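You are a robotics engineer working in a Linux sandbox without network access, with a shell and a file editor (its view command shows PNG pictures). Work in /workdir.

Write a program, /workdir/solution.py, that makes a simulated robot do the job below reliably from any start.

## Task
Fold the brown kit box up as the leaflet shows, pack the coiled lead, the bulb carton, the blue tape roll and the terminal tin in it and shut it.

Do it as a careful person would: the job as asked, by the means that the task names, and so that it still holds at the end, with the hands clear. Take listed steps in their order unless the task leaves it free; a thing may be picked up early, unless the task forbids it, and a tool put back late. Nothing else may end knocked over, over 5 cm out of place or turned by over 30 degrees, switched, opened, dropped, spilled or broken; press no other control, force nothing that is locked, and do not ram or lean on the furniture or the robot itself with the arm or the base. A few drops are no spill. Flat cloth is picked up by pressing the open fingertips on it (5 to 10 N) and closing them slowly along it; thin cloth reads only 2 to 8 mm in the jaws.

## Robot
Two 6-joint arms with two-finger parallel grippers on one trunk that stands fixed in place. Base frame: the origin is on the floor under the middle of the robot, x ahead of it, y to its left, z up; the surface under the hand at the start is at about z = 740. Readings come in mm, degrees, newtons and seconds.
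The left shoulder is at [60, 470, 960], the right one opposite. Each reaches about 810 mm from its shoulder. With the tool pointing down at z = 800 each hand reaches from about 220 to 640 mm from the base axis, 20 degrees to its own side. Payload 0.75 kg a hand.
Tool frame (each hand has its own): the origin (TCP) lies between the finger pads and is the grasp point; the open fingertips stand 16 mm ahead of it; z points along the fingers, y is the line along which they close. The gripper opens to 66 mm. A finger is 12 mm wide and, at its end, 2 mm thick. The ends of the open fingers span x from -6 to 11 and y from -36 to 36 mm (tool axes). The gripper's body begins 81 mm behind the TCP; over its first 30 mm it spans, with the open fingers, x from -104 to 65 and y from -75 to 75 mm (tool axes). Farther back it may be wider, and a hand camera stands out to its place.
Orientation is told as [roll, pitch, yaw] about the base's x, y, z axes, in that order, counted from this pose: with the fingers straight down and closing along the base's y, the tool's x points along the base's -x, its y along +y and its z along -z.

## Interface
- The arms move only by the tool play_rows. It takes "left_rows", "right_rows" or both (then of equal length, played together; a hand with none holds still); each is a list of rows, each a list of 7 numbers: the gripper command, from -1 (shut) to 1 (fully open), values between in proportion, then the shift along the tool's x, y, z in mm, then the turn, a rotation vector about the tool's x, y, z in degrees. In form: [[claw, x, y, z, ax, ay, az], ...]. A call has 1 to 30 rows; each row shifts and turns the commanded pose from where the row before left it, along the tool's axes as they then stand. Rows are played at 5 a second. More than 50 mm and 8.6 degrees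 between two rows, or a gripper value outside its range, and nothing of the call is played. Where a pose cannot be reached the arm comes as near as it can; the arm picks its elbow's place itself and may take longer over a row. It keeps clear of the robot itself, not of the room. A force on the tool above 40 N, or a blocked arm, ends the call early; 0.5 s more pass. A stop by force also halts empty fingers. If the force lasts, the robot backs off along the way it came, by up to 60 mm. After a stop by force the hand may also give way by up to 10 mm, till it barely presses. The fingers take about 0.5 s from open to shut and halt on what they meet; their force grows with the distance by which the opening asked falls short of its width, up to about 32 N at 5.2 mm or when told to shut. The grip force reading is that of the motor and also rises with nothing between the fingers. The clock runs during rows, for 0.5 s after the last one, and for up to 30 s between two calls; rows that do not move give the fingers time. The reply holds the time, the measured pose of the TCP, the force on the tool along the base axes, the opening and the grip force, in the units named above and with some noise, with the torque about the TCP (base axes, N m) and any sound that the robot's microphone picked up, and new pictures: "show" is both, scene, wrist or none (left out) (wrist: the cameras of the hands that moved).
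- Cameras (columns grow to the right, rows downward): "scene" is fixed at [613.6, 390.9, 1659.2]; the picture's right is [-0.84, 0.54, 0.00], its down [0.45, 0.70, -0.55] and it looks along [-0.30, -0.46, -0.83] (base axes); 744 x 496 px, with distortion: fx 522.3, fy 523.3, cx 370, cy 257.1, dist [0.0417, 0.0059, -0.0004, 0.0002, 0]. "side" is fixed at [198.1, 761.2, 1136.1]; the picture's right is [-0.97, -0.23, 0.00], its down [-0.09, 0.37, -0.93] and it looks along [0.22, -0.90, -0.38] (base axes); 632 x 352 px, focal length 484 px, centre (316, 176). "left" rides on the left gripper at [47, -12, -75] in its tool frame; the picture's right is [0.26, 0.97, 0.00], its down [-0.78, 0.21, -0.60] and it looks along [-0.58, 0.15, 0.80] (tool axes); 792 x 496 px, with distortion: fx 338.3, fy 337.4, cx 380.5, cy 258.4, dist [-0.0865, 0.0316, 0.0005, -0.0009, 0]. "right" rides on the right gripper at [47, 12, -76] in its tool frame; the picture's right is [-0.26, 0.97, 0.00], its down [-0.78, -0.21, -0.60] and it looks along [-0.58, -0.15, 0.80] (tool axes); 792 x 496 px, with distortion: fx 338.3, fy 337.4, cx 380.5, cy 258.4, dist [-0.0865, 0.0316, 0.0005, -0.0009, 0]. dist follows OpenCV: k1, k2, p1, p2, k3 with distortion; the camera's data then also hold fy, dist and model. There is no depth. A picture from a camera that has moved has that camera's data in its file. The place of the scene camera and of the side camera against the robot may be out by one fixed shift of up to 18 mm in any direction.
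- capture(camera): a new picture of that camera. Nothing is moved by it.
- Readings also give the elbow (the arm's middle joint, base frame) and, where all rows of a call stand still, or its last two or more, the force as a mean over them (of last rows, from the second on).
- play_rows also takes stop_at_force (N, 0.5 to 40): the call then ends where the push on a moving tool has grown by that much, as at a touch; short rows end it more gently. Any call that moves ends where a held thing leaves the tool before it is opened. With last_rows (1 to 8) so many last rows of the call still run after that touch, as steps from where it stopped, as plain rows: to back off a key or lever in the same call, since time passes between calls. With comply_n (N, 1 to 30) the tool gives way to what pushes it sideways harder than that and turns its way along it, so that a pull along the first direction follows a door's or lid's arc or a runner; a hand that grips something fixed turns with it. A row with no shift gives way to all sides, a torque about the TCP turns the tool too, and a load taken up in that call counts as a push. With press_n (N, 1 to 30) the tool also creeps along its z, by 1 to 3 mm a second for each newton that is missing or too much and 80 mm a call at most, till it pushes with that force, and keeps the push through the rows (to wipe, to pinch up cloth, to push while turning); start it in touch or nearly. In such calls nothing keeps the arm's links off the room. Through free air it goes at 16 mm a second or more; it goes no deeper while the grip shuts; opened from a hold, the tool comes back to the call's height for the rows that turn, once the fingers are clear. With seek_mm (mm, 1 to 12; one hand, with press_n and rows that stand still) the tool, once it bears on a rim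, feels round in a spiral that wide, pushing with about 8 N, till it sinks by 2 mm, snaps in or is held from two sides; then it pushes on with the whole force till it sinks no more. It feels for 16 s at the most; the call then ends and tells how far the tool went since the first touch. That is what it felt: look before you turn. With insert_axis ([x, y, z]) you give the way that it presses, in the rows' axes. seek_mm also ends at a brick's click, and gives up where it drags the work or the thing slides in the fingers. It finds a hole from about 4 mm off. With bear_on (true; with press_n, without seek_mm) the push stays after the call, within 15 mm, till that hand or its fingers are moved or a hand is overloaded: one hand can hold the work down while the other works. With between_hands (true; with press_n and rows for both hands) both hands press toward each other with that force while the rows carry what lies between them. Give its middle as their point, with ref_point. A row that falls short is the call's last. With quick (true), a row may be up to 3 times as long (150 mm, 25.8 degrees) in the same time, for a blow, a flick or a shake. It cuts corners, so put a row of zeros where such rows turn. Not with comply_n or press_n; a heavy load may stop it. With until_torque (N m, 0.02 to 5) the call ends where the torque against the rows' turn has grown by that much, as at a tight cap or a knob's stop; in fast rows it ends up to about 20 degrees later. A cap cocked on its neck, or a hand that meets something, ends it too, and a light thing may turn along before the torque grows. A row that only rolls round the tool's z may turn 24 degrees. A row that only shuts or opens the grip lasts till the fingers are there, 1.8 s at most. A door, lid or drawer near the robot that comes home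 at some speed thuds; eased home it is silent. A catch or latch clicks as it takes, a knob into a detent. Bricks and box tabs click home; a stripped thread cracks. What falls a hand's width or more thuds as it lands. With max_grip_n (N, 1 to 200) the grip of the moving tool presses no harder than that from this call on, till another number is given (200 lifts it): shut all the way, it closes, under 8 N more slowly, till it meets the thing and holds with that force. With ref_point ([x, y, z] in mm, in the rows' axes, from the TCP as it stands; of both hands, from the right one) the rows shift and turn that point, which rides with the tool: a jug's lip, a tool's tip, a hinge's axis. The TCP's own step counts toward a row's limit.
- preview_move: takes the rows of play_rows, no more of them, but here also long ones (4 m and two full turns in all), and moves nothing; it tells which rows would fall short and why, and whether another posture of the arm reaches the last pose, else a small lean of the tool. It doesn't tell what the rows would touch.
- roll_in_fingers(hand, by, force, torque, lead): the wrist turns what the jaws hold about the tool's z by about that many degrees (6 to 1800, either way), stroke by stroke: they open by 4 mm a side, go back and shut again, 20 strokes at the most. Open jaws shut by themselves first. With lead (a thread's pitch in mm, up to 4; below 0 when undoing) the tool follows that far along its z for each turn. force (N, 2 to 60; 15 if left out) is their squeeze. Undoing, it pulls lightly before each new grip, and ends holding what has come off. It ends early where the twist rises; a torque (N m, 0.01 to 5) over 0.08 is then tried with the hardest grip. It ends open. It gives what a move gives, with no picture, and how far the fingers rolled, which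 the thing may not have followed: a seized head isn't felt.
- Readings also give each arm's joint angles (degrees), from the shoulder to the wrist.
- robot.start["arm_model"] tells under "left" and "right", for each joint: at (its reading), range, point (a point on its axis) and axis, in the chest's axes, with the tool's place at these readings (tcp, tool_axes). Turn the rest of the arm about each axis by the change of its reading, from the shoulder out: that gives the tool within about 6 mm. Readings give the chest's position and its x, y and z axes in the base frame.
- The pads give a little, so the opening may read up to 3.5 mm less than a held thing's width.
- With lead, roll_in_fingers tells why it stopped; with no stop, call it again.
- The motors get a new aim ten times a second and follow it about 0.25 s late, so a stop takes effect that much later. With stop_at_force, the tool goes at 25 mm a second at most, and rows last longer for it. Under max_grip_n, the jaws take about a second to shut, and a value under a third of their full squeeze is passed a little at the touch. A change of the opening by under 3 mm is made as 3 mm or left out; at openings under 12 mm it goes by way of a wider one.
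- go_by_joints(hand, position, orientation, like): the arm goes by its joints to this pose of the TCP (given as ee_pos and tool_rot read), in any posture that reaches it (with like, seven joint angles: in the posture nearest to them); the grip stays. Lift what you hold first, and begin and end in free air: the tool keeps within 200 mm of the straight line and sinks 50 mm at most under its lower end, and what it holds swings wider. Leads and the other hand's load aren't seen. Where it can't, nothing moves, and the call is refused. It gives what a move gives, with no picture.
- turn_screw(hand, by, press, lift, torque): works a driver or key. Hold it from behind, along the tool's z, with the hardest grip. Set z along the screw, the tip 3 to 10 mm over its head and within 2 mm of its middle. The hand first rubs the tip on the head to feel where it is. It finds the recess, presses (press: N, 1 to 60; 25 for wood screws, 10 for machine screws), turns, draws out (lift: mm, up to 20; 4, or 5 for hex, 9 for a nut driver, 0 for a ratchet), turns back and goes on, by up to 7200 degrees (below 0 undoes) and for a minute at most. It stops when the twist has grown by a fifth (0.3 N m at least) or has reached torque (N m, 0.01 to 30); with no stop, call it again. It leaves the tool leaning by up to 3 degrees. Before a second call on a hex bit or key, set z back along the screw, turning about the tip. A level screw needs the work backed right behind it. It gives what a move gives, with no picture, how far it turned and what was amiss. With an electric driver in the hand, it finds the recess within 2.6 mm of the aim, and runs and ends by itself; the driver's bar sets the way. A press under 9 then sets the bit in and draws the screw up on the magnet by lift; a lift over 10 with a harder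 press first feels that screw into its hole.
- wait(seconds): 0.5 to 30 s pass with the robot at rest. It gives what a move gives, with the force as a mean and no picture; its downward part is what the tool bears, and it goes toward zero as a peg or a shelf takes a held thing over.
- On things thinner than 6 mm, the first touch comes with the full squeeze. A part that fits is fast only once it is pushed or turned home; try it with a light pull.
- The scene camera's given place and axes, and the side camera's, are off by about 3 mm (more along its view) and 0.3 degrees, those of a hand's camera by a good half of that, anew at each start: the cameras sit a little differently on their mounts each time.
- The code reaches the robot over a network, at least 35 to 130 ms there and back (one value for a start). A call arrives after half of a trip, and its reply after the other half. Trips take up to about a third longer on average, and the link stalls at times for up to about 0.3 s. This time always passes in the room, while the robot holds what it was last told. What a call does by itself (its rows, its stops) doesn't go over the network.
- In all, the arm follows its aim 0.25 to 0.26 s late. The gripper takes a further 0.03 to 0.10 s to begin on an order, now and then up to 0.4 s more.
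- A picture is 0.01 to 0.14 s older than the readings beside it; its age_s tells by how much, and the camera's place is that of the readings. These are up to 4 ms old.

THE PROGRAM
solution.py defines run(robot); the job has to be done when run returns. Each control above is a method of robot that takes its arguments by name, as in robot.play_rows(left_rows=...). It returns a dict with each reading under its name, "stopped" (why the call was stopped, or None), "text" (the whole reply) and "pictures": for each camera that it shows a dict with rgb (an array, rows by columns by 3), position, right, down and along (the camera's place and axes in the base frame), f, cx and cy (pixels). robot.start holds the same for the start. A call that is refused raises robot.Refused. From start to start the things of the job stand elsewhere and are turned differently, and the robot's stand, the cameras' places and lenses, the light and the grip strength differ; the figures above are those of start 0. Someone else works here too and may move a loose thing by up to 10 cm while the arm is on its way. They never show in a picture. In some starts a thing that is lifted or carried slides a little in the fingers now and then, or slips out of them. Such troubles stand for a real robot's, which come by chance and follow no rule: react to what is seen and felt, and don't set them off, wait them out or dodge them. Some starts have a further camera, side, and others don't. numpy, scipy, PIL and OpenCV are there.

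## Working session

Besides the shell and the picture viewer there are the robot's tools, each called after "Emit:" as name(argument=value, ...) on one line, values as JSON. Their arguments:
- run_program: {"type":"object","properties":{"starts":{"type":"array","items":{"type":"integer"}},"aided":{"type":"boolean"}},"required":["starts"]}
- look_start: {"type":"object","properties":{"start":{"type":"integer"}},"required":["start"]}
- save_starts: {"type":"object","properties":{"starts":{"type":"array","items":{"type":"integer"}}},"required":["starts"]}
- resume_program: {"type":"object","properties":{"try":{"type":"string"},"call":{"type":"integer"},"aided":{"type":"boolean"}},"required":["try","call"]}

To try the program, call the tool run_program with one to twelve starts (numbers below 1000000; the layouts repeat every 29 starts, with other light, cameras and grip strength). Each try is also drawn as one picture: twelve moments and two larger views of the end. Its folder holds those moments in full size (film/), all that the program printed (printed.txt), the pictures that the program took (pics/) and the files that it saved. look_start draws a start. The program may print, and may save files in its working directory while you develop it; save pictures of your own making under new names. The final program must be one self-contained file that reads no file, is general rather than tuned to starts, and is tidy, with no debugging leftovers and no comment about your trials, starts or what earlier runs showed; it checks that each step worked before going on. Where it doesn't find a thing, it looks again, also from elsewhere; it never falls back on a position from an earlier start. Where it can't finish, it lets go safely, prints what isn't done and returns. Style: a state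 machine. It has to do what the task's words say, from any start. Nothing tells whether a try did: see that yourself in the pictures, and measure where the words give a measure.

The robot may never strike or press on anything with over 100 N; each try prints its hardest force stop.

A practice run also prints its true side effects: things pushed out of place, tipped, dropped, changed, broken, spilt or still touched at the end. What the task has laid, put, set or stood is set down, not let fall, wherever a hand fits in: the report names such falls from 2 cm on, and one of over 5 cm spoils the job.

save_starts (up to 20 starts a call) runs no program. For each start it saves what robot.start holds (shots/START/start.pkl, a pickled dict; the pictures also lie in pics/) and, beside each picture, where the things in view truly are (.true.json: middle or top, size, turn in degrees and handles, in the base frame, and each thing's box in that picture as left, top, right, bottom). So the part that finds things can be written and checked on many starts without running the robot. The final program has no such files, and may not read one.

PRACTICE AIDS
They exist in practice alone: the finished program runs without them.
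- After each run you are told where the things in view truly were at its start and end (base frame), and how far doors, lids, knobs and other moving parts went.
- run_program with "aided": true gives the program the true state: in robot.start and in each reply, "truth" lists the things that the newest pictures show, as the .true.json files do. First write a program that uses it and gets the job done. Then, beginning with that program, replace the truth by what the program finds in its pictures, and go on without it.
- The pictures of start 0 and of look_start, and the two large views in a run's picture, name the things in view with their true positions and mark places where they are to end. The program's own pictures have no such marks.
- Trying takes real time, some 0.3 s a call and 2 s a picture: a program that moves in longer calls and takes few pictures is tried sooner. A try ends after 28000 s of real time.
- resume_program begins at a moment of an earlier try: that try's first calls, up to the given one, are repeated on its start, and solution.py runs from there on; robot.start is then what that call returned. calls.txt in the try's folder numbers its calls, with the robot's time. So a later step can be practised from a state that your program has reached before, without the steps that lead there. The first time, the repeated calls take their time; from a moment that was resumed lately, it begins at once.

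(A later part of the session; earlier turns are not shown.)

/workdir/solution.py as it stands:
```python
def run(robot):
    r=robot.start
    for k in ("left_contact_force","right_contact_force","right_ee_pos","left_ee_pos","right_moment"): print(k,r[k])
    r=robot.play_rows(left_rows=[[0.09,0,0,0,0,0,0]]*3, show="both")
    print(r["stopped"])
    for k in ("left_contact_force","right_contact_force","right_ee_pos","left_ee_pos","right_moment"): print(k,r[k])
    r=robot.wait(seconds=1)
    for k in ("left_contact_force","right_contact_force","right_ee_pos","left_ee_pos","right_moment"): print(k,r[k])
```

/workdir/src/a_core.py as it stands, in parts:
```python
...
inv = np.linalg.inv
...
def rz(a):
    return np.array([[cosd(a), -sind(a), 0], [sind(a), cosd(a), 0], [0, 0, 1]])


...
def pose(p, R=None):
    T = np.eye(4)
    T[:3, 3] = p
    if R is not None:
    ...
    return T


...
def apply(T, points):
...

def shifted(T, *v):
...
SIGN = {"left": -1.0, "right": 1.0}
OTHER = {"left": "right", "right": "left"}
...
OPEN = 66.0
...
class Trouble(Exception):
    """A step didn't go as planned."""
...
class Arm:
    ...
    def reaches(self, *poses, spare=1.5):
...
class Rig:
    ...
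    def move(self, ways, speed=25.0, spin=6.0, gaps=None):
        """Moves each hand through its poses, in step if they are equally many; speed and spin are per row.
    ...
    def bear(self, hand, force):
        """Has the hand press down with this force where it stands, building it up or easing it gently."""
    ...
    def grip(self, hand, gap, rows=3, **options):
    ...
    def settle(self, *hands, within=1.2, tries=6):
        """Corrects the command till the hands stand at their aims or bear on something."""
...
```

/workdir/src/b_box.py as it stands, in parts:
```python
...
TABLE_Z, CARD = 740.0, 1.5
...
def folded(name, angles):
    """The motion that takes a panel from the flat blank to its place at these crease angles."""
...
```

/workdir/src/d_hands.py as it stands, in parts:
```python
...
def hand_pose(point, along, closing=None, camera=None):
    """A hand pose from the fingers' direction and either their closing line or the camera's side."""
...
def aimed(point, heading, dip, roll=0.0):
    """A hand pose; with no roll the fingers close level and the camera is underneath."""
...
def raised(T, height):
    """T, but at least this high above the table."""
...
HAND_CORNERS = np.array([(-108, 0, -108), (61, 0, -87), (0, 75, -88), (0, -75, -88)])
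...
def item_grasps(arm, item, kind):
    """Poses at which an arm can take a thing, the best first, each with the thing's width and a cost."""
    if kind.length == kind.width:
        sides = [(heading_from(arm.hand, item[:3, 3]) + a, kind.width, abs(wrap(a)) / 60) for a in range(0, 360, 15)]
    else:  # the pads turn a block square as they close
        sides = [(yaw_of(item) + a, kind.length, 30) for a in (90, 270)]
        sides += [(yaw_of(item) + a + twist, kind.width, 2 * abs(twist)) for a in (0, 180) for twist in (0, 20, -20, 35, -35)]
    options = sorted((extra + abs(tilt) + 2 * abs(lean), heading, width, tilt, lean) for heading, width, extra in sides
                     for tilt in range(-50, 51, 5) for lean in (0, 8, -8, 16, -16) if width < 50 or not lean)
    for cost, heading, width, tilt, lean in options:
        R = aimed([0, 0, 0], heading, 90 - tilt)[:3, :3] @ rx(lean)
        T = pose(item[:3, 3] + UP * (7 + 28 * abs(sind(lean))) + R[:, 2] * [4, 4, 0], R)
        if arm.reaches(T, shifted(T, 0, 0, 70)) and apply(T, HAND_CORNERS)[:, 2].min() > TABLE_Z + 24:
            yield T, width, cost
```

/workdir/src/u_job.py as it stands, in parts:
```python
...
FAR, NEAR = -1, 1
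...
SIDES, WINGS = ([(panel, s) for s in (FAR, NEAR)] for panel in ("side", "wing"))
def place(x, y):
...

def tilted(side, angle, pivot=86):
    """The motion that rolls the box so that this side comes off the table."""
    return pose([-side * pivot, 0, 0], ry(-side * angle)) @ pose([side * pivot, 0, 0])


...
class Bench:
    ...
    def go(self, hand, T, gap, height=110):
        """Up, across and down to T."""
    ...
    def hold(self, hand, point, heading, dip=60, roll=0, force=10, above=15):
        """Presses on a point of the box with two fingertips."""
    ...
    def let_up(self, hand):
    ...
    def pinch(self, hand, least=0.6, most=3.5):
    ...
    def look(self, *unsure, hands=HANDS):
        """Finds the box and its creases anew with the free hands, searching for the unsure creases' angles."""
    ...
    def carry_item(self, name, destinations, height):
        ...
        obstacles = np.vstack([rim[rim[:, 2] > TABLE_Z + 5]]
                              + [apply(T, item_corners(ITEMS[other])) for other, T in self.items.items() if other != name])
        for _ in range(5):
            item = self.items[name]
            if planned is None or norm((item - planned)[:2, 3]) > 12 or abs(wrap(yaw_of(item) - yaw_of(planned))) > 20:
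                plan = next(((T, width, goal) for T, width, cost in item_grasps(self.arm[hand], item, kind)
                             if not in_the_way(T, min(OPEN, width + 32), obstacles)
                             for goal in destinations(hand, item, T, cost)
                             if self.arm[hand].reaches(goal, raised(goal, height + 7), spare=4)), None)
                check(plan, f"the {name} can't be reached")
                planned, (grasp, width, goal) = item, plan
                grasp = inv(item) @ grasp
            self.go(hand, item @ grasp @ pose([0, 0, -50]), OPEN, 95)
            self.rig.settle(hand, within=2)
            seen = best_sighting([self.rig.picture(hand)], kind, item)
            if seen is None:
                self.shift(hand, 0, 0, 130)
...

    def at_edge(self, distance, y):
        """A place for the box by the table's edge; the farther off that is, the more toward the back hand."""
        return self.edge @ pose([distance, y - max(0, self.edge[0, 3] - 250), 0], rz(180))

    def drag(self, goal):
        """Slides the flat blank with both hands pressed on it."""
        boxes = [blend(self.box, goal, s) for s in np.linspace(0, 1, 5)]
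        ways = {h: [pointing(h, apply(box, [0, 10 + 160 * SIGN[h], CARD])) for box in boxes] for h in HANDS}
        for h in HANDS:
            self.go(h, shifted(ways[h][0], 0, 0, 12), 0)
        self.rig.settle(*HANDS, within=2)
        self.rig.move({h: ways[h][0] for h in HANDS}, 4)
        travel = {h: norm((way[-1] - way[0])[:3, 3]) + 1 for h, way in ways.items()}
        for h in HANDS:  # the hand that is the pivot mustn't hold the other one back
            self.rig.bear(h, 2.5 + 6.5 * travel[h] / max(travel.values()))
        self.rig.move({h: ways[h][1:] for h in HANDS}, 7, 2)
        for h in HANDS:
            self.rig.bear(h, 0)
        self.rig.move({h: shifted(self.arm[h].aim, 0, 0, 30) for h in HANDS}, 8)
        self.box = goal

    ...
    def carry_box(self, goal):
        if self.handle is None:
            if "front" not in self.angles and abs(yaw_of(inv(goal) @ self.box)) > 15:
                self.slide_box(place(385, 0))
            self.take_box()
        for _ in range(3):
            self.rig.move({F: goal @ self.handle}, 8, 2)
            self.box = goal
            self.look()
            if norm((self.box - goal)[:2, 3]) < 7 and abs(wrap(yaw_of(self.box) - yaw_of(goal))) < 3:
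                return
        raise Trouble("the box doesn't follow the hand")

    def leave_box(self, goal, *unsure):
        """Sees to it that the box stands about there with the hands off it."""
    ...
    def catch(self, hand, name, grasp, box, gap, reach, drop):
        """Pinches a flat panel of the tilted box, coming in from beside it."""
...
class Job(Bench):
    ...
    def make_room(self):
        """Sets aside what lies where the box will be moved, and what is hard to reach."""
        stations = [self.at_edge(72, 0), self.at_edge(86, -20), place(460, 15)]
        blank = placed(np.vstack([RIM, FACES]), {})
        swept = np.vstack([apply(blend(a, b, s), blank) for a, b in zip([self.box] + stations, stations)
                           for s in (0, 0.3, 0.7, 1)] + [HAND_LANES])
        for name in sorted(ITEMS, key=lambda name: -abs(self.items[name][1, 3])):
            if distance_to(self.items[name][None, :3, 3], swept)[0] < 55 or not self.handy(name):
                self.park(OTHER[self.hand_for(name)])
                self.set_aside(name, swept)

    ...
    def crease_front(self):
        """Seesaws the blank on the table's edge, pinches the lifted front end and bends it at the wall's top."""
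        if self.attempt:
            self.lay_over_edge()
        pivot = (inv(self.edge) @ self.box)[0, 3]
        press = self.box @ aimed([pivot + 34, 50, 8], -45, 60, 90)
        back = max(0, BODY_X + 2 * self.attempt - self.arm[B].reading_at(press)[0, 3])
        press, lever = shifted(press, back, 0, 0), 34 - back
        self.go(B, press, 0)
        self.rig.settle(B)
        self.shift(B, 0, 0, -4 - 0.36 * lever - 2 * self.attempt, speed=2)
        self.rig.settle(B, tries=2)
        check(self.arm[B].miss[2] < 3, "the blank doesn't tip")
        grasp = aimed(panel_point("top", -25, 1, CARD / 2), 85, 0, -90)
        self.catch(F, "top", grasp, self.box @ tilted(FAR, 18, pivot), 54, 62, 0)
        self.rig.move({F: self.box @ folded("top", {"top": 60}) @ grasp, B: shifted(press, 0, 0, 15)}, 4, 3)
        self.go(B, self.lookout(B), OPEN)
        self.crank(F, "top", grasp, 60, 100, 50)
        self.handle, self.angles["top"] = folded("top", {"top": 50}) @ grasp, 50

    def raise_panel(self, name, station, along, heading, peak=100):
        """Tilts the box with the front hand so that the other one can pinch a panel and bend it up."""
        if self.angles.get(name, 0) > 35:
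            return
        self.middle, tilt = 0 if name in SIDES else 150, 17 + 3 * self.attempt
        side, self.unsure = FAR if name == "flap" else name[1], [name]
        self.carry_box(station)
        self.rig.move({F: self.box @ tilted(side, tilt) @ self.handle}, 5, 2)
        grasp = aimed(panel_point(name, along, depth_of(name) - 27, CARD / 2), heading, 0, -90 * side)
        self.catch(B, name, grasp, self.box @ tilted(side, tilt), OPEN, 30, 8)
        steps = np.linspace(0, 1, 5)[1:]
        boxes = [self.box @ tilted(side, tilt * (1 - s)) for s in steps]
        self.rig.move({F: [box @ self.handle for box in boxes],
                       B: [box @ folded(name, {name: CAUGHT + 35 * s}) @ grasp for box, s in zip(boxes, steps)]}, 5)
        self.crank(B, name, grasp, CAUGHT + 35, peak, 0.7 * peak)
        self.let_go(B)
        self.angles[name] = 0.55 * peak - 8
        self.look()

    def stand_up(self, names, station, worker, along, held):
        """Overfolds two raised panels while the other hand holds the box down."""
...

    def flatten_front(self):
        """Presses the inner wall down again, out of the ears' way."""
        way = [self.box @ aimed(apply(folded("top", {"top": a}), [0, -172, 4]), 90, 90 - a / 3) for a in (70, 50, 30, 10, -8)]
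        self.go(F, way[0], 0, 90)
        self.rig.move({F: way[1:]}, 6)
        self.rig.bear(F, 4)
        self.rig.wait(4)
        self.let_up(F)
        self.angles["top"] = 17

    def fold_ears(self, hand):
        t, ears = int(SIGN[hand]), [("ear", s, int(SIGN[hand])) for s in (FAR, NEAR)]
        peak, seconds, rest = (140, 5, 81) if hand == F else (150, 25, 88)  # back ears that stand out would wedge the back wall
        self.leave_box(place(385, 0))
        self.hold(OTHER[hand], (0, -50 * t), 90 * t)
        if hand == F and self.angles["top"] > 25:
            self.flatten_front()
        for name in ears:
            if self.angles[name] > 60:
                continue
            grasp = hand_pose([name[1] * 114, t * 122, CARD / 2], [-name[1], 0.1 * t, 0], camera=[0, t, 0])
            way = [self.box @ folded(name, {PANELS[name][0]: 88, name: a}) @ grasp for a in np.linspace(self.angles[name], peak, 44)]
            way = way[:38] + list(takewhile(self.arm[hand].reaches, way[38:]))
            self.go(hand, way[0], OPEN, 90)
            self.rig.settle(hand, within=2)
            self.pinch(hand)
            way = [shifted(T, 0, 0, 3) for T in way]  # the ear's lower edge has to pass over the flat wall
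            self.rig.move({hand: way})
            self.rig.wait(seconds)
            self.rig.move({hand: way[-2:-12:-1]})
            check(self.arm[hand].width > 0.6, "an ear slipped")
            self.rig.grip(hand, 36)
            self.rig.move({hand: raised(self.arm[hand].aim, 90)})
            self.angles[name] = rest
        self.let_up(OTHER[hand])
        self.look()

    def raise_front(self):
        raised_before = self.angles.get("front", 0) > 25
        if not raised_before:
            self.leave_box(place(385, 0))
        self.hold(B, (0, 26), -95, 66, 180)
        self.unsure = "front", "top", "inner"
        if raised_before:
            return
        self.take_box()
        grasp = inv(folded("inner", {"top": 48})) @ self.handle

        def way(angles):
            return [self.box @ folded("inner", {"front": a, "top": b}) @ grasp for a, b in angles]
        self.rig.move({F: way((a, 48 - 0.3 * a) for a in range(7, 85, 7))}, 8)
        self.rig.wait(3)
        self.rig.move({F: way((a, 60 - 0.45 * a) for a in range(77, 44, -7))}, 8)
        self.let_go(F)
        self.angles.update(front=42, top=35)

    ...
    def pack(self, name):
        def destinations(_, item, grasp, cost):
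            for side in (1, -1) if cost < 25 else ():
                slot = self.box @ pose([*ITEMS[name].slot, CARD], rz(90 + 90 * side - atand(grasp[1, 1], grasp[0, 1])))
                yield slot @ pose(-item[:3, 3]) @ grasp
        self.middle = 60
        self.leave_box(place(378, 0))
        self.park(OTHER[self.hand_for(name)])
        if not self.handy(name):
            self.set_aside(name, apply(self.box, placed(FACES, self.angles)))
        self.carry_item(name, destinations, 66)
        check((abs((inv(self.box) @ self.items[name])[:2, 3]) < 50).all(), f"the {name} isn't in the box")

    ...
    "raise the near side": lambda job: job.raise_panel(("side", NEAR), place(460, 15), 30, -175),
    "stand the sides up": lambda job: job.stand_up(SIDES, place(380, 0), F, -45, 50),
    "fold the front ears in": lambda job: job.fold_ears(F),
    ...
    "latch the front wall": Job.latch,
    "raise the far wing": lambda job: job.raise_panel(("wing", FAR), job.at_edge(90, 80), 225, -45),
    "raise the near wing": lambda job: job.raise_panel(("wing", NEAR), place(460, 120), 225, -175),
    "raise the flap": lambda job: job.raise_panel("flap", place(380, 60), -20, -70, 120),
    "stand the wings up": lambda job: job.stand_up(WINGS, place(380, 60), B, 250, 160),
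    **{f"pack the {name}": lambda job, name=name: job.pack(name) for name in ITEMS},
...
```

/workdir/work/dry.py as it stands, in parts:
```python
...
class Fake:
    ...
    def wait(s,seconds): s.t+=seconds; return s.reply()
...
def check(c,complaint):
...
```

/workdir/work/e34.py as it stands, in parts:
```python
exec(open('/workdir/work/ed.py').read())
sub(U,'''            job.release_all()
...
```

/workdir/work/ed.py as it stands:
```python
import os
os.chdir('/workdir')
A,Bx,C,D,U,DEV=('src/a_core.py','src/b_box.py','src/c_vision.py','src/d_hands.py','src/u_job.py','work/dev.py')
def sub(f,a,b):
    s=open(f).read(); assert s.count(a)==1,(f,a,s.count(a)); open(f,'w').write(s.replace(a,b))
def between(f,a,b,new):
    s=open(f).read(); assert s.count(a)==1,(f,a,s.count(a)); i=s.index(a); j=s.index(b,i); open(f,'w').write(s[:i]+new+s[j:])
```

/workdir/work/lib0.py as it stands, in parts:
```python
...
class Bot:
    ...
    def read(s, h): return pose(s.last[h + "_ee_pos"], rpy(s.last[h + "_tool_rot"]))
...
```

```bash
cd /workdir; cat > work/e35.py <<'E'
exec(open('/workdir/work/ed.py').read())
sub(D,'''        if arm.reaches(T, shifted(T, 0, 0, 70)) and apply(T, HAND_CORNERS)[:, 2].min() > TABLE_Z + 24:''',
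'''        if (arm.reaches(T, shifted(T, 0, 0, 70), raised(T @ pose([0, 0, -50]), 95))
                and apply(T, HAND_CORNERS)[:, 2].min() > TABLE_Z + 24):''')
sub(U,'''if self.arm[hand].reaches(goal, raised(goal, height + 7), spare=4)), None)''',
'''if self.arm[hand].reaches(goal, raised(goal, height + 7), raised(goal @ pose([0, 0, -65]), 95), spare=4)), None)''')
between(U,'    def flatten_front(self):','    def raise_front(self):','''    def flatten_front(self):
        """Presses the inner wall down again; the ears have to pass just over its crease."""
        way = [self.box @ aimed(apply(folded("top", {"top": a}), [0, -170, 4]), 90, 90 - a / 3) for a in (70, 50, 30, 10, -8)]
        self.go(F, way[0], 0, 90)
        self.rig.move({F: way[1:]}, 6)
        self.rig.bear(F, 9)
        self.rig.wait(5 + 5 * self.attempt)
        self.let_up(F)
        self.angles["top"] = 15

    def fold_ear(self, hand, name, peak, seconds, rest):
        _, s, t = name
        grasp = hand_pose([s * 114, t * 122, CARD / 2], [-s, 0.1 * t, 0], camera=[0, t, 0])

        def way(start, end):
            return [self.box @ folded(name, {("side", s): 88, name: a}) @ grasp
                    for a in np.linspace(start, end, 2 + int(abs(end - start) / 4))]
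        start = self.angles[name]
        lead_in = way(start, max(start, 24))
        self.go(hand, lead_in[0], OPEN, 90)
        self.rig.settle(hand, within=2)
        self.pinch(hand)
        self.rig.move({hand: lead_in})
        if self.arm[hand].width > 2.6:  # it is twisting the fingers apart
            self.rig.move({hand: lead_in[::-1]})
            self.angles[name] = start / 2
            raise Trouble("an ear has caught on the flat wall")
        self.angles[name] = 40
        arc = way(max(start, 24), 115) + list(takewhile(self.arm[hand].reaches, way(115, peak)[1:]))
        self.rig.move({hand: arc})
        self.rig.wait(seconds)
        check(self.arm[hand].width > 0.6, "an ear slipped")
        self.angles[name] = rest
        self.rig.move({hand: arc[-2:-12:-1]})
        self.rig.grip(hand, 36)
        self.rig.move({hand: raised(self.arm[hand].aim, 90)})

    def fold_ears(self, hand):
        t = int(SIGN[hand])
        self.leave_box(place(385, 0))
        self.hold(OTHER[hand], (0, -50 * t), 90 * t)
        for name in [("ear", s, t) for s in (FAR, NEAR) if self.angles["ear", s, t] < 60]:
            if hand == F:
                self.flatten_front()
                self.fold_ear(F, name, 140, 5, 81)
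            else:  # back ears that stand out would wedge the back wall
                self.fold_ear(B, name, 150, 25, 88)
        self.let_up(OTHER[hand])
        self.look()

''')
between(U,'    def at_edge(self, distance, y):','    def drag(self, goal):','''    def at_edge(self, distance, y, farthest=600):
        """A place for the box by the table's edge; the farther off that is, the more toward the back hand."""
        x = self.edge[0, 3]
        return self.edge @ pose([np.clip(farthest - x, 36, distance), y - np.clip(x - 250, 0, 45), 0], rz(180))

    def on_table(self, x, y):
        """A place for the box with enough of its base on the table."""
        return place(max(x, self.edge[0, 3] + 62), y)

    def inland(self):
        return (inv(self.edge) @ self.box)[0, 3]

''')
s=open(U).read()
for a in ('place(385, 0)','place(378, 0)'): s=s.replace(a,'self.on_table'+a[5:])
s=s.replace('job.stand_up(SIDES, place(','job.stand_up(SIDES, job.on_table(').replace('job.stand_up(WINGS, place(','job.stand_up(WINGS, job.on_table(').replace('"flap", place(','"flap", job.on_table(')
s=s.replace('at_edge(86, -20)','at_edge(86, -20, 378)').replace('at_edge(90, 80)','at_edge(90, 80, 385)')
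open(U,'w').write(s)
sub(U,'pivot = (inv(self.edge) @ self.box)[0, 3]','pivot = self.inland()')
sub(U,'''        self.rig.move({F: self.box @ tilted(side, tilt) @ self.handle}, 5, 2)
''','''        pivot = 86 if side == NEAR else min(86, self.inland())
        self.rig.move({F: self.box @ tilted(side, tilt, pivot) @ self.handle}, 5, 2)
''')
sub(U,'self.catch(B, name, grasp, self.box @ tilted(side, tilt), OPEN','self.catch(B, name, grasp, self.box @ tilted(side, tilt, pivot), OPEN')
sub(U,'tilted(side, tilt * (1 - s))','tilted(side, tilt * (1 - s), pivot)')
sub(U,'def tilted(side, angle, pivot=86):','def tilted(side, angle, pivot):')
E
python3 work/e35.py; EDGE=340 python3 work/dry.py 28; CLEAR=0 python3 work/dry.py 26
```

```text
start 28
   DRY roll_in {'l.rail~other.cam': 2.0}
   DRY roll_in.close_wall.grip {'l.rail~other.cam': 2.0}
   DRY roll_in.close_wall {'l.rail~other.cam': 5.7}
   DRY roll_in.close_wall.grip {'l.rail~other.cam': 5.7}
END 376 1095s  lead [  79.3 -264.4] carton [ -27.  -402.2] roll [ -43.1 -256.7] tin [-140.8  422.3]
start 26
END 389 1138s  lead [  15.  -266.5] carton [  -8.5 -377.1] roll [-160.6 -259.9] tin [ 55.8 430.3]
```

```bash
cd /workdir; python3 work/build.py 'pass'
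```

```text
(no output)
```

Emit:
run_program(starts=[86,74,76,87,84,88,89,92,93,96,111], aided=true)

```text
start 86: the program ran to its end; ended at 1014 s after 522 calls; force stops 1, the hardest at 41 N; side effects: none; picture: runs/058_start86/film.png
truly, at the start (base frame, mm): brown kit box middle [476.0, -33.0, 741.0], turned 178.0 degrees; coiled lead middle [407.0, 233.0, 750.0], turned 59.0 degrees; brown kit box inside top [476.0, -35.0, 742.0], turned 178.0 degrees; bulb carton middle [517.0, 368.0, 754.0], turned -83.0 degrees; blue tape roll middle [528.0, 222.0, 749.0], turned -41.0 degrees; terminal tin middle [602.0, -460.0, 750.0], turned -84.0 degrees; brown kit box right front ear middle [368.0, 83.0, 741.0], turned to -0.0 degrees (shut 90.0, open 0.0); brown kit box inner wall middle [482.0, 137.0, 741.0], turned to -0.0 degrees (shut 90.0, open 0.0); brown kit box wall top middle [481.0, 108.0, 741.0], turned to -0.0 degrees (shut 90.0, open 0.0); brown kit box front wall middle [480.0, 79.0, 741.0], turned to -0.0 degrees (shut 90.0, open 0.0); brown kit box right side middle [363.0, -29.0, 741.0], turned to -0.0 degrees (shut 90.0, open 0.0); brown kit box right back ear middle [359.0, -140.0, 741.0], turned to 0.0 degrees (shut 90.0, open 0.0); brown kit box right lid wing middle [364.0, -252.0, 741.0], turned to 0.0 degrees (shut 90.0, open 0.0); brown kit box back wall middle [471.0, -145.0, 741.0], turned to -0.0 degrees (shut 90.0, open 0.0); brown kit box left front ear middle [592.0, 75.0, 741.0], turned to -0.0 degrees (shut 90.0, open 0.0); brown kit box lid middle [467.0, -252.0, 741.0], turned to 0.0 degrees (shut 90.0, open 0.0)
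truly, at the end (base frame, mm): brown kit box middle [423.0, -81.0, 741.0], turned 179.0 degrees; coiled lead middle [416.0, 398.0, 750.0], turned 83.0 degrees; brown kit box inside top [423.0, -82.0, 742.0], turned 179.0 degrees; bulb carton middle [517.0, 368.0, 754.0], turned -83.0 degrees; blue tape roll middle [601.0, 391.0, 749.0], turned -21.0 degrees; terminal tin middle [602.0, -460.0, 750.0], turned -84.0 degrees; brown kit box lid flap middle [419.0, -403.0, 741.0], turned to -0.1 degrees (shut 90.0, open 0.0); brown kit box right lid wing middle [317.0, -302.0, 741.0], turned to 0.1 degrees (shut 90.0, open 0.0); brown kit box lid middle [420.0, -300.0, 741.0], turned to 0.0 degrees (shut 90.0, open 0.0); brown kit box right back ear middle [356.0, -165.0, 774.0], turned to 84.1 degrees (shut 90.0, open 0.0); brown kit box left lid wing middle [523.0, -305.0, 742.0], turned to 0.9 degrees (shut 90.0, open 0.0); brown kit box back wall middle [422.0, -193.0, 741.0], turned to -0.0 degrees (shut 90.0, open 0.0); brown kit box left back ear middle [480.0, -165.0, 768.0], turned to 88.6 degrees (shut 90.0, open 0.0); brown kit box right side middle [329.0, -79.0, 767.0], turned to 73.3 degrees (shut 90.0, open 0.0); brown kit box wall top middle [425.0, 56.0, 756.0], turned to 80.2 degrees (shut 90.0, open 0.0); brown kit box left side middle [510.0, -82.0, 768.0], turned to 89.6 degrees (shut 90.0, open 0.0)
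truly, parts that move: brown kit box right front ear turns from 90 (shut) to 0 (open) degrees: -0 at the start, -27.7 to 138.9 on the way, 88.2 at the end; brown kit box inner wall turns from 90 (shut) to 0 (open) degrees: -0 at the start, -3.7 to 108.7 on the way, 96.6 at the end; brown kit box wall top turns from 90 (shut) to 0 (open) degrees: -0 at the start, -0.1 to 99.9 on the way, 80.2 at the end; brown kit box front wall turns from 90 (shut) to 0 (open) degrees: -0 at the start, -0.1 to 90.6 on the way, 13.1 at the end; brown kit box right side turns from 90 (shut) to 0 (open) degrees: -0 at the start, -5.2 to 148.1 on the way, 73.3 at the end; brown kit box right back ear turns from 90 (shut) to 0 (open) degrees: 0 at the start, -27.7 to 141.8 on the way, 84.1 at the end; brown kit box right lid wing turns from 90 (shut) to 0 (open) degrees: 0 at the start, 0 to 0.1 on the way, 0.1 at the end; brown kit box back wall turns from 90 (shut) to 0 (open) degrees: -0 at the start, -1.9 to 4.9 on the way, -0 at the end
latch the front wall: stopped in row 5 (left hand): the force on the tool passed its limit at 41 N (the readings are from after the stop); the commanded pose is now the measured one
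latch the front wall: the tabs haven't clicked home
latch the front wall: the tabs haven't clicked home
latch the front wall: a hand can't get to [435.   1. 803.]
latch the front wall: a hand can't get to [435.   1. 803.]
Not done: latch the front wall; raise the far wing; raise the near wing; raise the flap; stand the wings up; pack the coiled lead; pack the bulb carton; pack the blue tape roll; pack the terminal tin; lift the lid; shut the box

start 74: the program ran to its end; ended at 1275 s after 592 calls; force stops 0; side effects: none; picture: runs/058_start74/film.png
truly, at the start (base frame, mm): brown kit box middle [448.0, -6.0, 741.0], turned -179.0 degrees; coiled lead middle [466.0, 266.0, 750.0], turned 85.0 degrees; brown kit box inside top [448.0, -8.0, 742.0], turned -179.0 degrees; bulb carton middle [504.0, 346.0, 754.0], turned -127.0 degrees; blue tape roll middle [578.0, 240.0, 749.0], turned -103.0 degrees; terminal tin middle [408.0, -443.0, 750.0], turned 11.0 degrees; brown kit box right back ear middle [337.0, -119.0, 741.0], turned to 0.0 degrees (shut 90.0, open 0.0); brown kit box back wall middle [449.0, -118.0, 741.0], turned to -0.0 degrees (shut 90.0, open 0.0); brown kit box right lid wing middle [348.0, -230.0, 741.0], turned to 0.0 degrees (shut 90.0, open 0.0); brown kit box lid middle [450.0, -226.0, 741.0], turned to 0.0 degrees (shut 90.0, open 0.0); brown kit box right side middle [336.0, -7.0, 741.0], turned to -0.0 degrees (shut 90.0, open 0.0); brown kit box left back ear middle [562.0, -116.0, 741.0], turned to 0.0 degrees (shut 90.0, open 0.0); brown kit box right front ear middle [335.0, 105.0, 741.0], turned to -0.0 degrees (shut 90.0, open 0.0); brown kit box left lid wing middle [553.0, -228.0, 741.0],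 turned to 0.0 degrees (shut 90.0, open 0.0); brown kit box lid flap middle [451.0, -329.0, 741.0], turned to 0.0 degrees (shut 90.0, open 0.0); brown kit box left side middle [561.0, -5.0, 741.0], turned to -0.0 degrees (shut 90.0, open 0.0)
truly, at the end (base frame, mm): brown kit box middle [382.0, 2.0, 741.0], turned -179.0 degrees; coiled lead middle [412.0, 30.0, 753.0], turned 22.0 degrees; brown kit box inside top [382.0, 0.0, 742.0], turned -179.0 degrees; bulb carton middle [344.0, 29.0, 756.0], turned 91.0 degrees; blue tape roll middle [414.0, -34.0, 752.0], turned -167.0 degrees; terminal tin middle [351.0, -36.0, 753.0], turned -83.0 degrees; brown kit box wall top middle [381.0, 85.0, 794.0], turned to 89.4 degrees (shut 90.0, open 0.0); brown kit box lid flap middle [381.0, 78.0, 772.0], turned to 86.3 degrees (shut 90.0, open 0.0); brown kit box front wall middle [381.0, 88.0, 768.0], turned to 89.5 degrees (shut 90.0, open 0.0); brown kit box right front ear middle [324.0, 84.0, 767.0], turned to 89.6 degrees (shut 90.0, open 0.0); brown kit box inner wall middle [381.0, 82.0, 768.0], turned to 91.1 degrees (shut 90.0, open 0.0); brown kit box left front ear middle [438.0, 86.0, 767.0], turned to 89.6 degrees (shut 90.0, open 0.0); brown kit box lid middle [382.0, -5.0, 794.0], turned to 92.2 degrees (shut 90.0, open 0.0); brown kit box back wall middle [383.0, -85.0, 768.0], turned to 87.6 degrees (shut 90.0, open 0.0); brown kit box right lid wing middle [299.0, -2.0, 773.0], turned to 89.2 degrees (shut 90.0, open 0.0); brown kit box right side middle [296.0, 0.0, 768.0], turned to 90.0 degrees (shut 90.0, open 0.0)
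truly, parts that move: brown kit box right back ear turns from 90 (shut) to 0 (open) degrees: 0 at the start, -31 to 141.7 on the way, 89.5 at the end; brown kit box back wall turns from 90 (shut) to 0 (open) degrees: -0 at the start, -0.3 to 88.3 on the way, 87.6 at the end; brown kit box right lid wing turns from 90 (shut) to 0 (open) degrees: 0 at the start, 0 to 149.9 on the way, 89.2 at the end; brown kit box lid turns from 90 (shut) to 0 (open) degrees: 0 at the start, -1.8 to 92.2 on the way, 92.2 at the end; brown kit box right side turns from 90 (shut) to 0 (open) degrees: -0 at the start, -8.1 to 148.9 on the way, 90 at the end; brown kit box left back ear turns from 90 (shut) to 0 (open) degrees: 0 at the start, -64.1 to 147.4 on the way, 89.5 at the end; brown kit box right front ear turns from 90 (shut) to 0 (open) degrees: -0 at the start, -31 to 139.4 on the way, 89.6 at the end; brown kit box left lid wing turns from 90 (shut) to 0 (open) degrees: 0 at the start, 0 to 158.1 on the way, 91.3 at the end

start 76: the program ran to its end; ended at 1316 s after 636 calls; force stops 0; side effects: none; picture: runs/058_start76/film.png
truly, at the start (base frame, mm): brown kit box middle [446.0, -155.0, 741.0], turned 12.0 degrees; coiled lead middle [467.0, 327.0, 750.0], turned 56.0 degrees; brown kit box inside top [446.0, -154.0, 742.0], turned 12.0 degrees; bulb carton middle [351.0, 255.0, 754.0], turned -172.0 degrees; blue tape roll middle [604.0, 241.0, 749.0], turned 159.0 degrees; terminal tin middle [322.0, -500.0, 750.0], turned -69.0 degrees; brown kit box left side middle [336.0, -179.0, 741.0], turned to -0.0 degrees (shut 90.0, open 0.0); brown kit box left back ear middle [313.0, -70.0, 741.0], turned to 0.0 degrees (shut 90.0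, open 0.0); brown kit box back wall middle [422.0, -46.0, 741.0], turned to -0.0 degrees (shut 90.0, open 0.0); brown kit box left front ear middle [361.0, -289.0, 741.0], turned to -0.0 degrees (shut 90.0, open 0.0); brown kit box lid flap middle [377.0, 160.0, 741.0], turned to 0.0 degrees (shut 90.0, open 0.0); brown kit box left lid wing middle [298.0, 41.0, 741.0], turned to 0.0 degrees (shut 90.0, open 0.0); brown kit box lid middle [399.0, 59.0, 741.0], turned to 0.0 degrees (shut 90.0, open 0.0); brown kit box front wall middle [470.0, -265.0, 741.0], turned to -0.0 degrees (shut 90.0, open 0.0); brown kit box right lid wing middle [499.0, 85.0, 741.0], turned to 0.0 degrees (shut 90.0, open 0.0); brown kit box wall top middle [477.0, -293.0, 741.0], turned to -0.0 degrees (shut 90.0, open 0.0)
truly, at the end (base frame, mm): brown kit box middle [385.0, -7.0, 741.0], turned -2.0 degrees; coiled lead middle [414.0, -38.0, 753.0], turned 161.0 degrees; brown kit box inside top [385.0, -6.0, 742.0], turned -2.0 degrees; bulb carton middle [343.0, -35.0, 756.0], turned -93.0 degrees; blue tape roll middle [416.0, 31.0, 752.0], turned -91.0 degrees; terminal tin middle [350.0, 32.0, 753.0], turned 14.0 degrees; brown kit box wall top middle [381.0, -90.0, 794.0], turned to 91.1 degrees (shut 90.0, open 0.0); brown kit box lid flap middle [381.0, -84.0, 775.0], turned to 87.2 degrees (shut 90.0, open 0.0); brown kit box front wall middle [381.0, -93.0, 768.0], turned to 89.5 degrees (shut 90.0, open 0.0); brown kit box left front ear middle [324.0, -88.0, 768.0], turned to 89.6 degrees (shut 90.0, open 0.0); brown kit box inner wall middle [381.0, -88.0, 768.0], turned to 89.4 degrees (shut 90.0, open 0.0); brown kit box right front ear middle [438.0, -93.0, 767.0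], turned to 89.6 degrees (shut 90.0, open 0.0); brown kit box lid middle [385.0, -1.0, 795.0], turned to 91.2 degrees (shut 90.0, open 0.0); brown kit box back wall middle [388.0, 79.0, 768.0], turned to 87.6 degrees (shut 90.0, open 0.0); brown kit box left back ear middle [330.0, 78.0, 768.0], turned to 89.5 degrees (shut 90.0, open 0.0); brown kit box left lid wing middle [303.0, -1.0, 775.0], turned to 90.5 degrees (shut 90.0, open 0.0)
truly, parts that move: brown kit box left side turns from 90 (shut) to 0 (open) degrees: -0 at the start, -11.1 to 150.5 on the way, 89.4 at the end; brown kit box left back ear turns from 90 (shut) to 0 (open) degrees: 0 at the start, -38.3 to 142.6 on the way, 89.5 at the end; brown kit box back wall turns from 90 (shut) to 0 (open) degrees: -0 at the start, -0.9 to 90.3 on the way, 87.6 at the end; brown kit box left front ear turns from 90 (shut) to 0 (open) degrees: -0 at the start, -38.3 to 140.8 on the way, 89.6 at the end; brown kit box lid flap turns from 90 (shut) to 0 (open) degrees: 0 at the start, 0 to 108.5 on the way, 87.2 at the end; brown kit box left lid wing turns from 90 (shut) to 0 (open) degrees: 0 at the start, 0 to 152.6 on the way, 90.5 at the end; brown kit box lid turns from 90 (shut) to 0 (open) degrees: 0 at the start, -0.3 to 91.2 on the way, 91.2 at the end; brown kit box front wall turns from 90 (shut) to 0 (open) degrees: -0 at the start, -0.1 to 90.5 on the way, 89.5 at the end

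start 87: the program ran to its end; ended at 1277 s after 618 calls; force stops 0; side effects: none; picture: runs/058_start87/film.png
truly, at the start (base frame, mm): brown kit box middle [415.0, -107.0, 741.0], turned 154.0 degrees; coiled lead middle [426.0, 163.0, 750.0], turned -48.0 degrees; brown kit box inside top [415.0, -108.0, 742.0], turned 154.0 degrees; bulb carton middle [394.0, 294.0, 754.0], turned -151.0 degrees; blue tape roll middle [532.0, 172.0, 749.0], turned 97.0 degrees; terminal tin middle [427.0, -490.0, 750.0], turned -125.0 degrees; brown kit box right back ear middle [266.0, -159.0, 741.0], turned to 0.0 degrees (shut 90.0, open 0.0); brown kit box right side middle [314.0, -58.0, 741.0], turned to 0.0 degrees (shut 90.0, open 0.0); brown kit box back wall middle [367.0, -208.0, 741.0], turned to -0.0 degrees (shut 90.0, open 0.0); brown kit box right front ear middle [363.0, 43.0, 741.0], turned to -0.0 degrees (shut 90.0, open 0.0); brown kit box right lid wing middle [226.0, -264.0, 741.0], turned to 0.0 degrees (shut 90.0, open 0.0); brown kit box lid middle [320.0, -305.0, 741.0], turned to -0.0 degrees (shut 90.0, open 0.0); brown kit box left back ear middle [468.0, -256.0, 741.0], turned to 0.0 degrees (shut 90.0, open 0.0); brown kit box front wall middle [464.0, -6.0, 741.0], turned to -0.0 degrees (shut 90.0, open 0.0); brown kit box left side middle [517.0, -156.0, 741.0], turned to -0.0 degrees (shut 90.0, open 0.0); brown kit box inner wall middle [489.0, 46.0, 741.0], turned to -0.0 degrees (shut 90.0, open 0.0)
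truly, at the end (base frame, mm): brown kit box middle [380.0, 4.0, 741.0], turned -179.0 degrees; coiled lead middle [409.0, 36.0, 753.0], turned -96.0 degrees; brown kit box inside top [380.0, 3.0, 742.0], turned -179.0 degrees; bulb carton middle [342.0, 29.0, 756.0], turned 92.0 degrees; blue tape roll middle [411.0, -33.0, 752.0], turned -138.0 degrees; terminal tin middle [347.0, -38.0, 753.0], turned 149.0 degrees; brown kit box wall top middle [378.0, 87.0, 794.0], turned to 87.4 degrees (shut 90.0, open 0.0); brown kit box lid flap middle [379.0, 81.0, 773.0], turned to 86.5 degrees (shut 90.0, open 0.0); brown kit box front wall middle [378.0, 90.0, 768.0], turned to 89.5 degrees (shut 90.0, open 0.0); brown kit box right front ear middle [321.0, 86.0, 768.0], turned to 89.6 degrees (shut 90.0, open 0.0); brown kit box inner wall middle [379.0, 85.0, 768.0], turned to 93.1 degrees (shut 90.0, open 0.0); brown kit box left front ear middle [435.0, 88.0, 767.0], turned to 89.6 degrees (shut 90.0, open 0.0); brown kit box lid middle [380.0, -2.0, 794.0], turned to 92.0 degrees (shut 90.0, open 0.0); brown kit box back wall middle [381.0, -82.0, 768.0], turned to 87.6 degrees (shut 90.0, open 0.0); brown kit box right back ear middle [323.0, -79.0, 768.0], turned to 89.5 degrees (shut 90.0, open 0.0); brown kit box right lid wing middle [298.0, 0.0, 774.0], turned to 91.5 degrees (shut 90.0, open 0.0)
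truly, parts that move: brown kit box right back ear turns from 90 (shut) to 0 (open) degrees: 0 at the start, -50.4 to 139.2 on the way, 89.5 at the end; brown kit box right side turns from 90 (shut) to 0 (open) degrees: 0 at the start, -8.1 to 153.5 on the way, 89.3 at the end; brown kit box back wall turns from 90 (shut) to 0 (open) degrees: -0 at the start, -0.7 to 89.4 on the way, 87.6 at the end; brown kit box right front ear turns from 90 (shut) to 0 (open) degrees: -0 at the start, -50.5 to 140.7 on the way, 89.6 at the end; brown kit box right lid wing turns from 90 (shut) to 0 (open) degrees: 0 at the start, 0 to 153.7 on the way, 91.5 at the end; brown kit box lid turns from 90 (shut) to 0 (open) degrees: -0 at the start, -1 to 92 on the way, 92 at the end; brown kit box left back ear turns from 90 (shut) to 0 (open) degrees: 0 at the start, -71.1 to 147.4 on the way, 89.5 at the end; brown kit box front wall turns from 90 (shut) to 0 (open) degrees: -0 at the start, -0.1 to 90.5 on the way, 89.5 at the end
make room: the bulb carton has been moved

start 84: the program ran to its end; ended at 1114 s after 589 calls; force stops 1, the hardest at 40 N; side effects: none; picture: runs/058_start84/film.png
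truly, at the start (base frame, mm): brown kit box middle [430.0, -124.0, 741.0], turned -166.0 degrees; coiled lead middle [351.0, 131.0, 750.0], turned -130.0 degrees; brown kit box inside top [430.0, -125.0, 742.0], turned -166.0 degrees; bulb carton middle [347.0, 244.0, 754.0], turned 178.0 degrees; blue tape roll middle [523.0, 167.0, 749.0], turned 29.0 degrees; terminal tin middle [480.0, -555.0, 750.0], turned 143.0 degrees; brown kit box inner wall middle [389.0, 41.0, 741.0], turned to -0.0 degrees (shut 90.0, open 0.0); brown kit box right side middle [321.0, -151.0, 741.0], turned to -0.0 degrees (shut 90.0, open 0.0); brown kit box wall top middle [396.0, 13.0, 741.0], turned to -0.0 degrees (shut 90.0, open 0.0); brown kit box right back ear middle [348.0, -259.0, 741.0], turned to 0.0 degrees (shut 90.0, open 0.0); brown kit box back wall middle [457.0, -233.0, 741.0], turned to -0.0 degrees (shut 90.0, open 0.0); brown kit box front wall middle [403.0, -15.0, 741.0], turned to -0.0 degrees (shut 90.0, open 0.0); brown kit box right front ear middle [294.0, -42.0, 741.0], turned to -0.0 degrees (shut 90.0, open 0.0); brown kit box left side middle [539.0, -97.0, 741.0], turned to -0.0 degrees (shut 90.0, open 0.0); brown kit box left front ear middle [512.0, 12.0, 741.0], turned to -0.0 degrees (shut 90.0, open 0.0); brown kit box left back ear middle [566.0, -205.0, 741.0], turned to 0.0 degrees (shut 90.0, open 0.0)
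truly, at the end (base frame, mm): brown kit box middle [405.0, -79.0, 741.0], turned 178.0 degrees; coiled lead middle [356.0, 410.0, 750.0], turned -91.0 degrees; brown kit box inside top [405.0, -81.0, 743.0], turned 178.0 degrees; bulb carton middle [463.0, 340.0, 754.0], turned -151.0 degrees; blue tape roll middle [586.0, 321.0, 749.0], turned 46.0 degrees; terminal tin middle [480.0, -555.0, 750.0], turned 143.0 degrees; brown kit box lid flap middle [395.0, -402.0, 741.0], turned to 0.0 degrees (shut 90.0, open 0.0); brown kit box right lid wing middle [295.0, -299.0, 741.0], turned to 0.3 degrees (shut 90.0, open 0.0); brown kit box lid middle [398.0, -299.0, 741.0], turned to 0.0 degrees (shut 90.0, open 0.0); brown kit box left lid wing middle [501.0, -306.0, 742.0], turned to 0.9 degrees (shut 90.0, open 0.0); brown kit box right back ear middle [344.0, -162.0, 768.0], turned to 86.6 degrees (shut 90.0, open 0.0); brown kit box back wall middle [402.0, -191.0, 741.0], turned to -0.0 degrees (shut 90.0, open 0.0); brown kit box left back ear middle [461.0, -165.0, 768.0], turned to 88.2 degrees (shut 90.0, open 0.0); folded blue t-shirt middle [473.0, 688.0, 769.0], turned -89.0 degrees; brown kit box right side middle [318.0, -77.0, 768.0], turned to 87.7 degrees (shut 90.0, open 0.0); brown kit box inner wall middle [409.0, 48.0, 788.0], turned to 66.1 degrees (shut 90.0, open 0.0)
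truly, parts that move: brown kit box inner wall turns from 90 (shut) to 0 (open) degrees: -0 at the start, -0 to 121.8 on the way, 66.1 at the end; brown kit box right side turns from 90 (shut) to 0 (open) degrees: -0 at the start, -7.9 to 149.1 on the way, 87.7 at the end; brown kit box wall top turns from 90 (shut) to 0 (open) degrees: -0 at the start, -3.9 to 58.3 on the way, 29.1 at the end; brown kit box right back ear turns from 90 (shut) to 0 (open) degrees: 0 at the start, -31.8 to 145.8 on the way, 86.6 at the end; brown kit box back wall turns from 90 (shut) to 0 (open) degrees: -0 at the start, -3.2 to 4.7 on the way, -0 at the end; brown kit box front wall turns from 90 (shut) to 0 (open) degrees: -0 at the start, -0 to 90.5 on the way, 20.7 at the end; brown kit box right front ear turns from 90 (shut) to 0 (open) degrees: -0 at the start, -31.8 to 139.9 on the way, 81.2 at the end; brown kit box left side turns from 90 (shut) to 0 (open) degrees: -0 at the start, -0 to 158.3 on the way, 88.7 at the end
make room: the bulb carton has been moved
latch the front wall: stopped in row 1 (left hand): the force on the tool passed its limit at 40 N (the readings are from after the stop); the commanded pose is now the measured one
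latch the front wall: the tabs haven't clicked home
latch the front wall: the tabs haven't clicked home
latch the front wall: a hand can't get to [438.  -1. 803.]
latch the front wall: a hand can't get to [443.  -1. 803.]
Not done: latch the front wall; raise the far wing; raise the near wing; raise the flap; stand the wings up; pack the coiled lead; pack the bulb carton; pack the blue tape roll; pack the terminal tin; lift the lid; shut the box

start 88: the program ran to its end; ended at 1346 s after 641 calls; force stops 0; side effects: none; picture: runs/058_start88/film.png
truly, at the start (base frame, mm): brown kit box middle [471.0, -14.0, 741.0], turned 171.0 degrees; coiled lead middle [480.0, 296.0, 750.0], turned -117.0 degrees; brown kit box inside top [471.0, -15.0, 742.0], turned 171.0 degrees; bulb carton middle [702.0, 255.0, 754.0], turned 148.0 degrees; blue tape roll middle [596.0, 219.0, 749.0], turned -6.0 degrees; terminal tin middle [361.0, -446.0, 750.0], turned -57.0 degrees; brown kit box right front ear middle [378.0, 114.0, 741.0], turned to -0.0 degrees (shut 90.0, open 0.0); brown kit box inner wall middle [498.0, 154.0, 741.0], turned to -0.0 degrees (shut 90.0, open 0.0); brown kit box right back ear middle [343.0, -106.0, 741.0], turned to 0.0 degrees (shut 90.0, open 0.0); brown kit box wall top middle [493.0, 125.0, 741.0], turned to -0.0 degrees (shut 90.0, open 0.0); brown kit box front wall middle [489.0, 97.0, 741.0], turned to -0.0 degrees (shut 90.0, open 0.0); brown kit box right side middle [360.0, 4.0, 741.0], turned to -0.0 degrees (shut 90.0, open 0.0); brown kit box back wall middle [453.0, -125.0, 741.0], turned to -0.0 degrees (shut 90.0, open 0.0); brown kit box right lid wing middle [334.0, -218.0, 741.0], turned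 to 0.0 degrees (shut 90.0, open 0.0); brown kit box lid middle [436.0, -231.0, 741.0], turned to 0.0 degrees (shut 90.0, open 0.0); brown kit box left front ear middle [600.0, 79.0, 741.0], turned to -0.0 degrees (shut 90.0, open 0.0)
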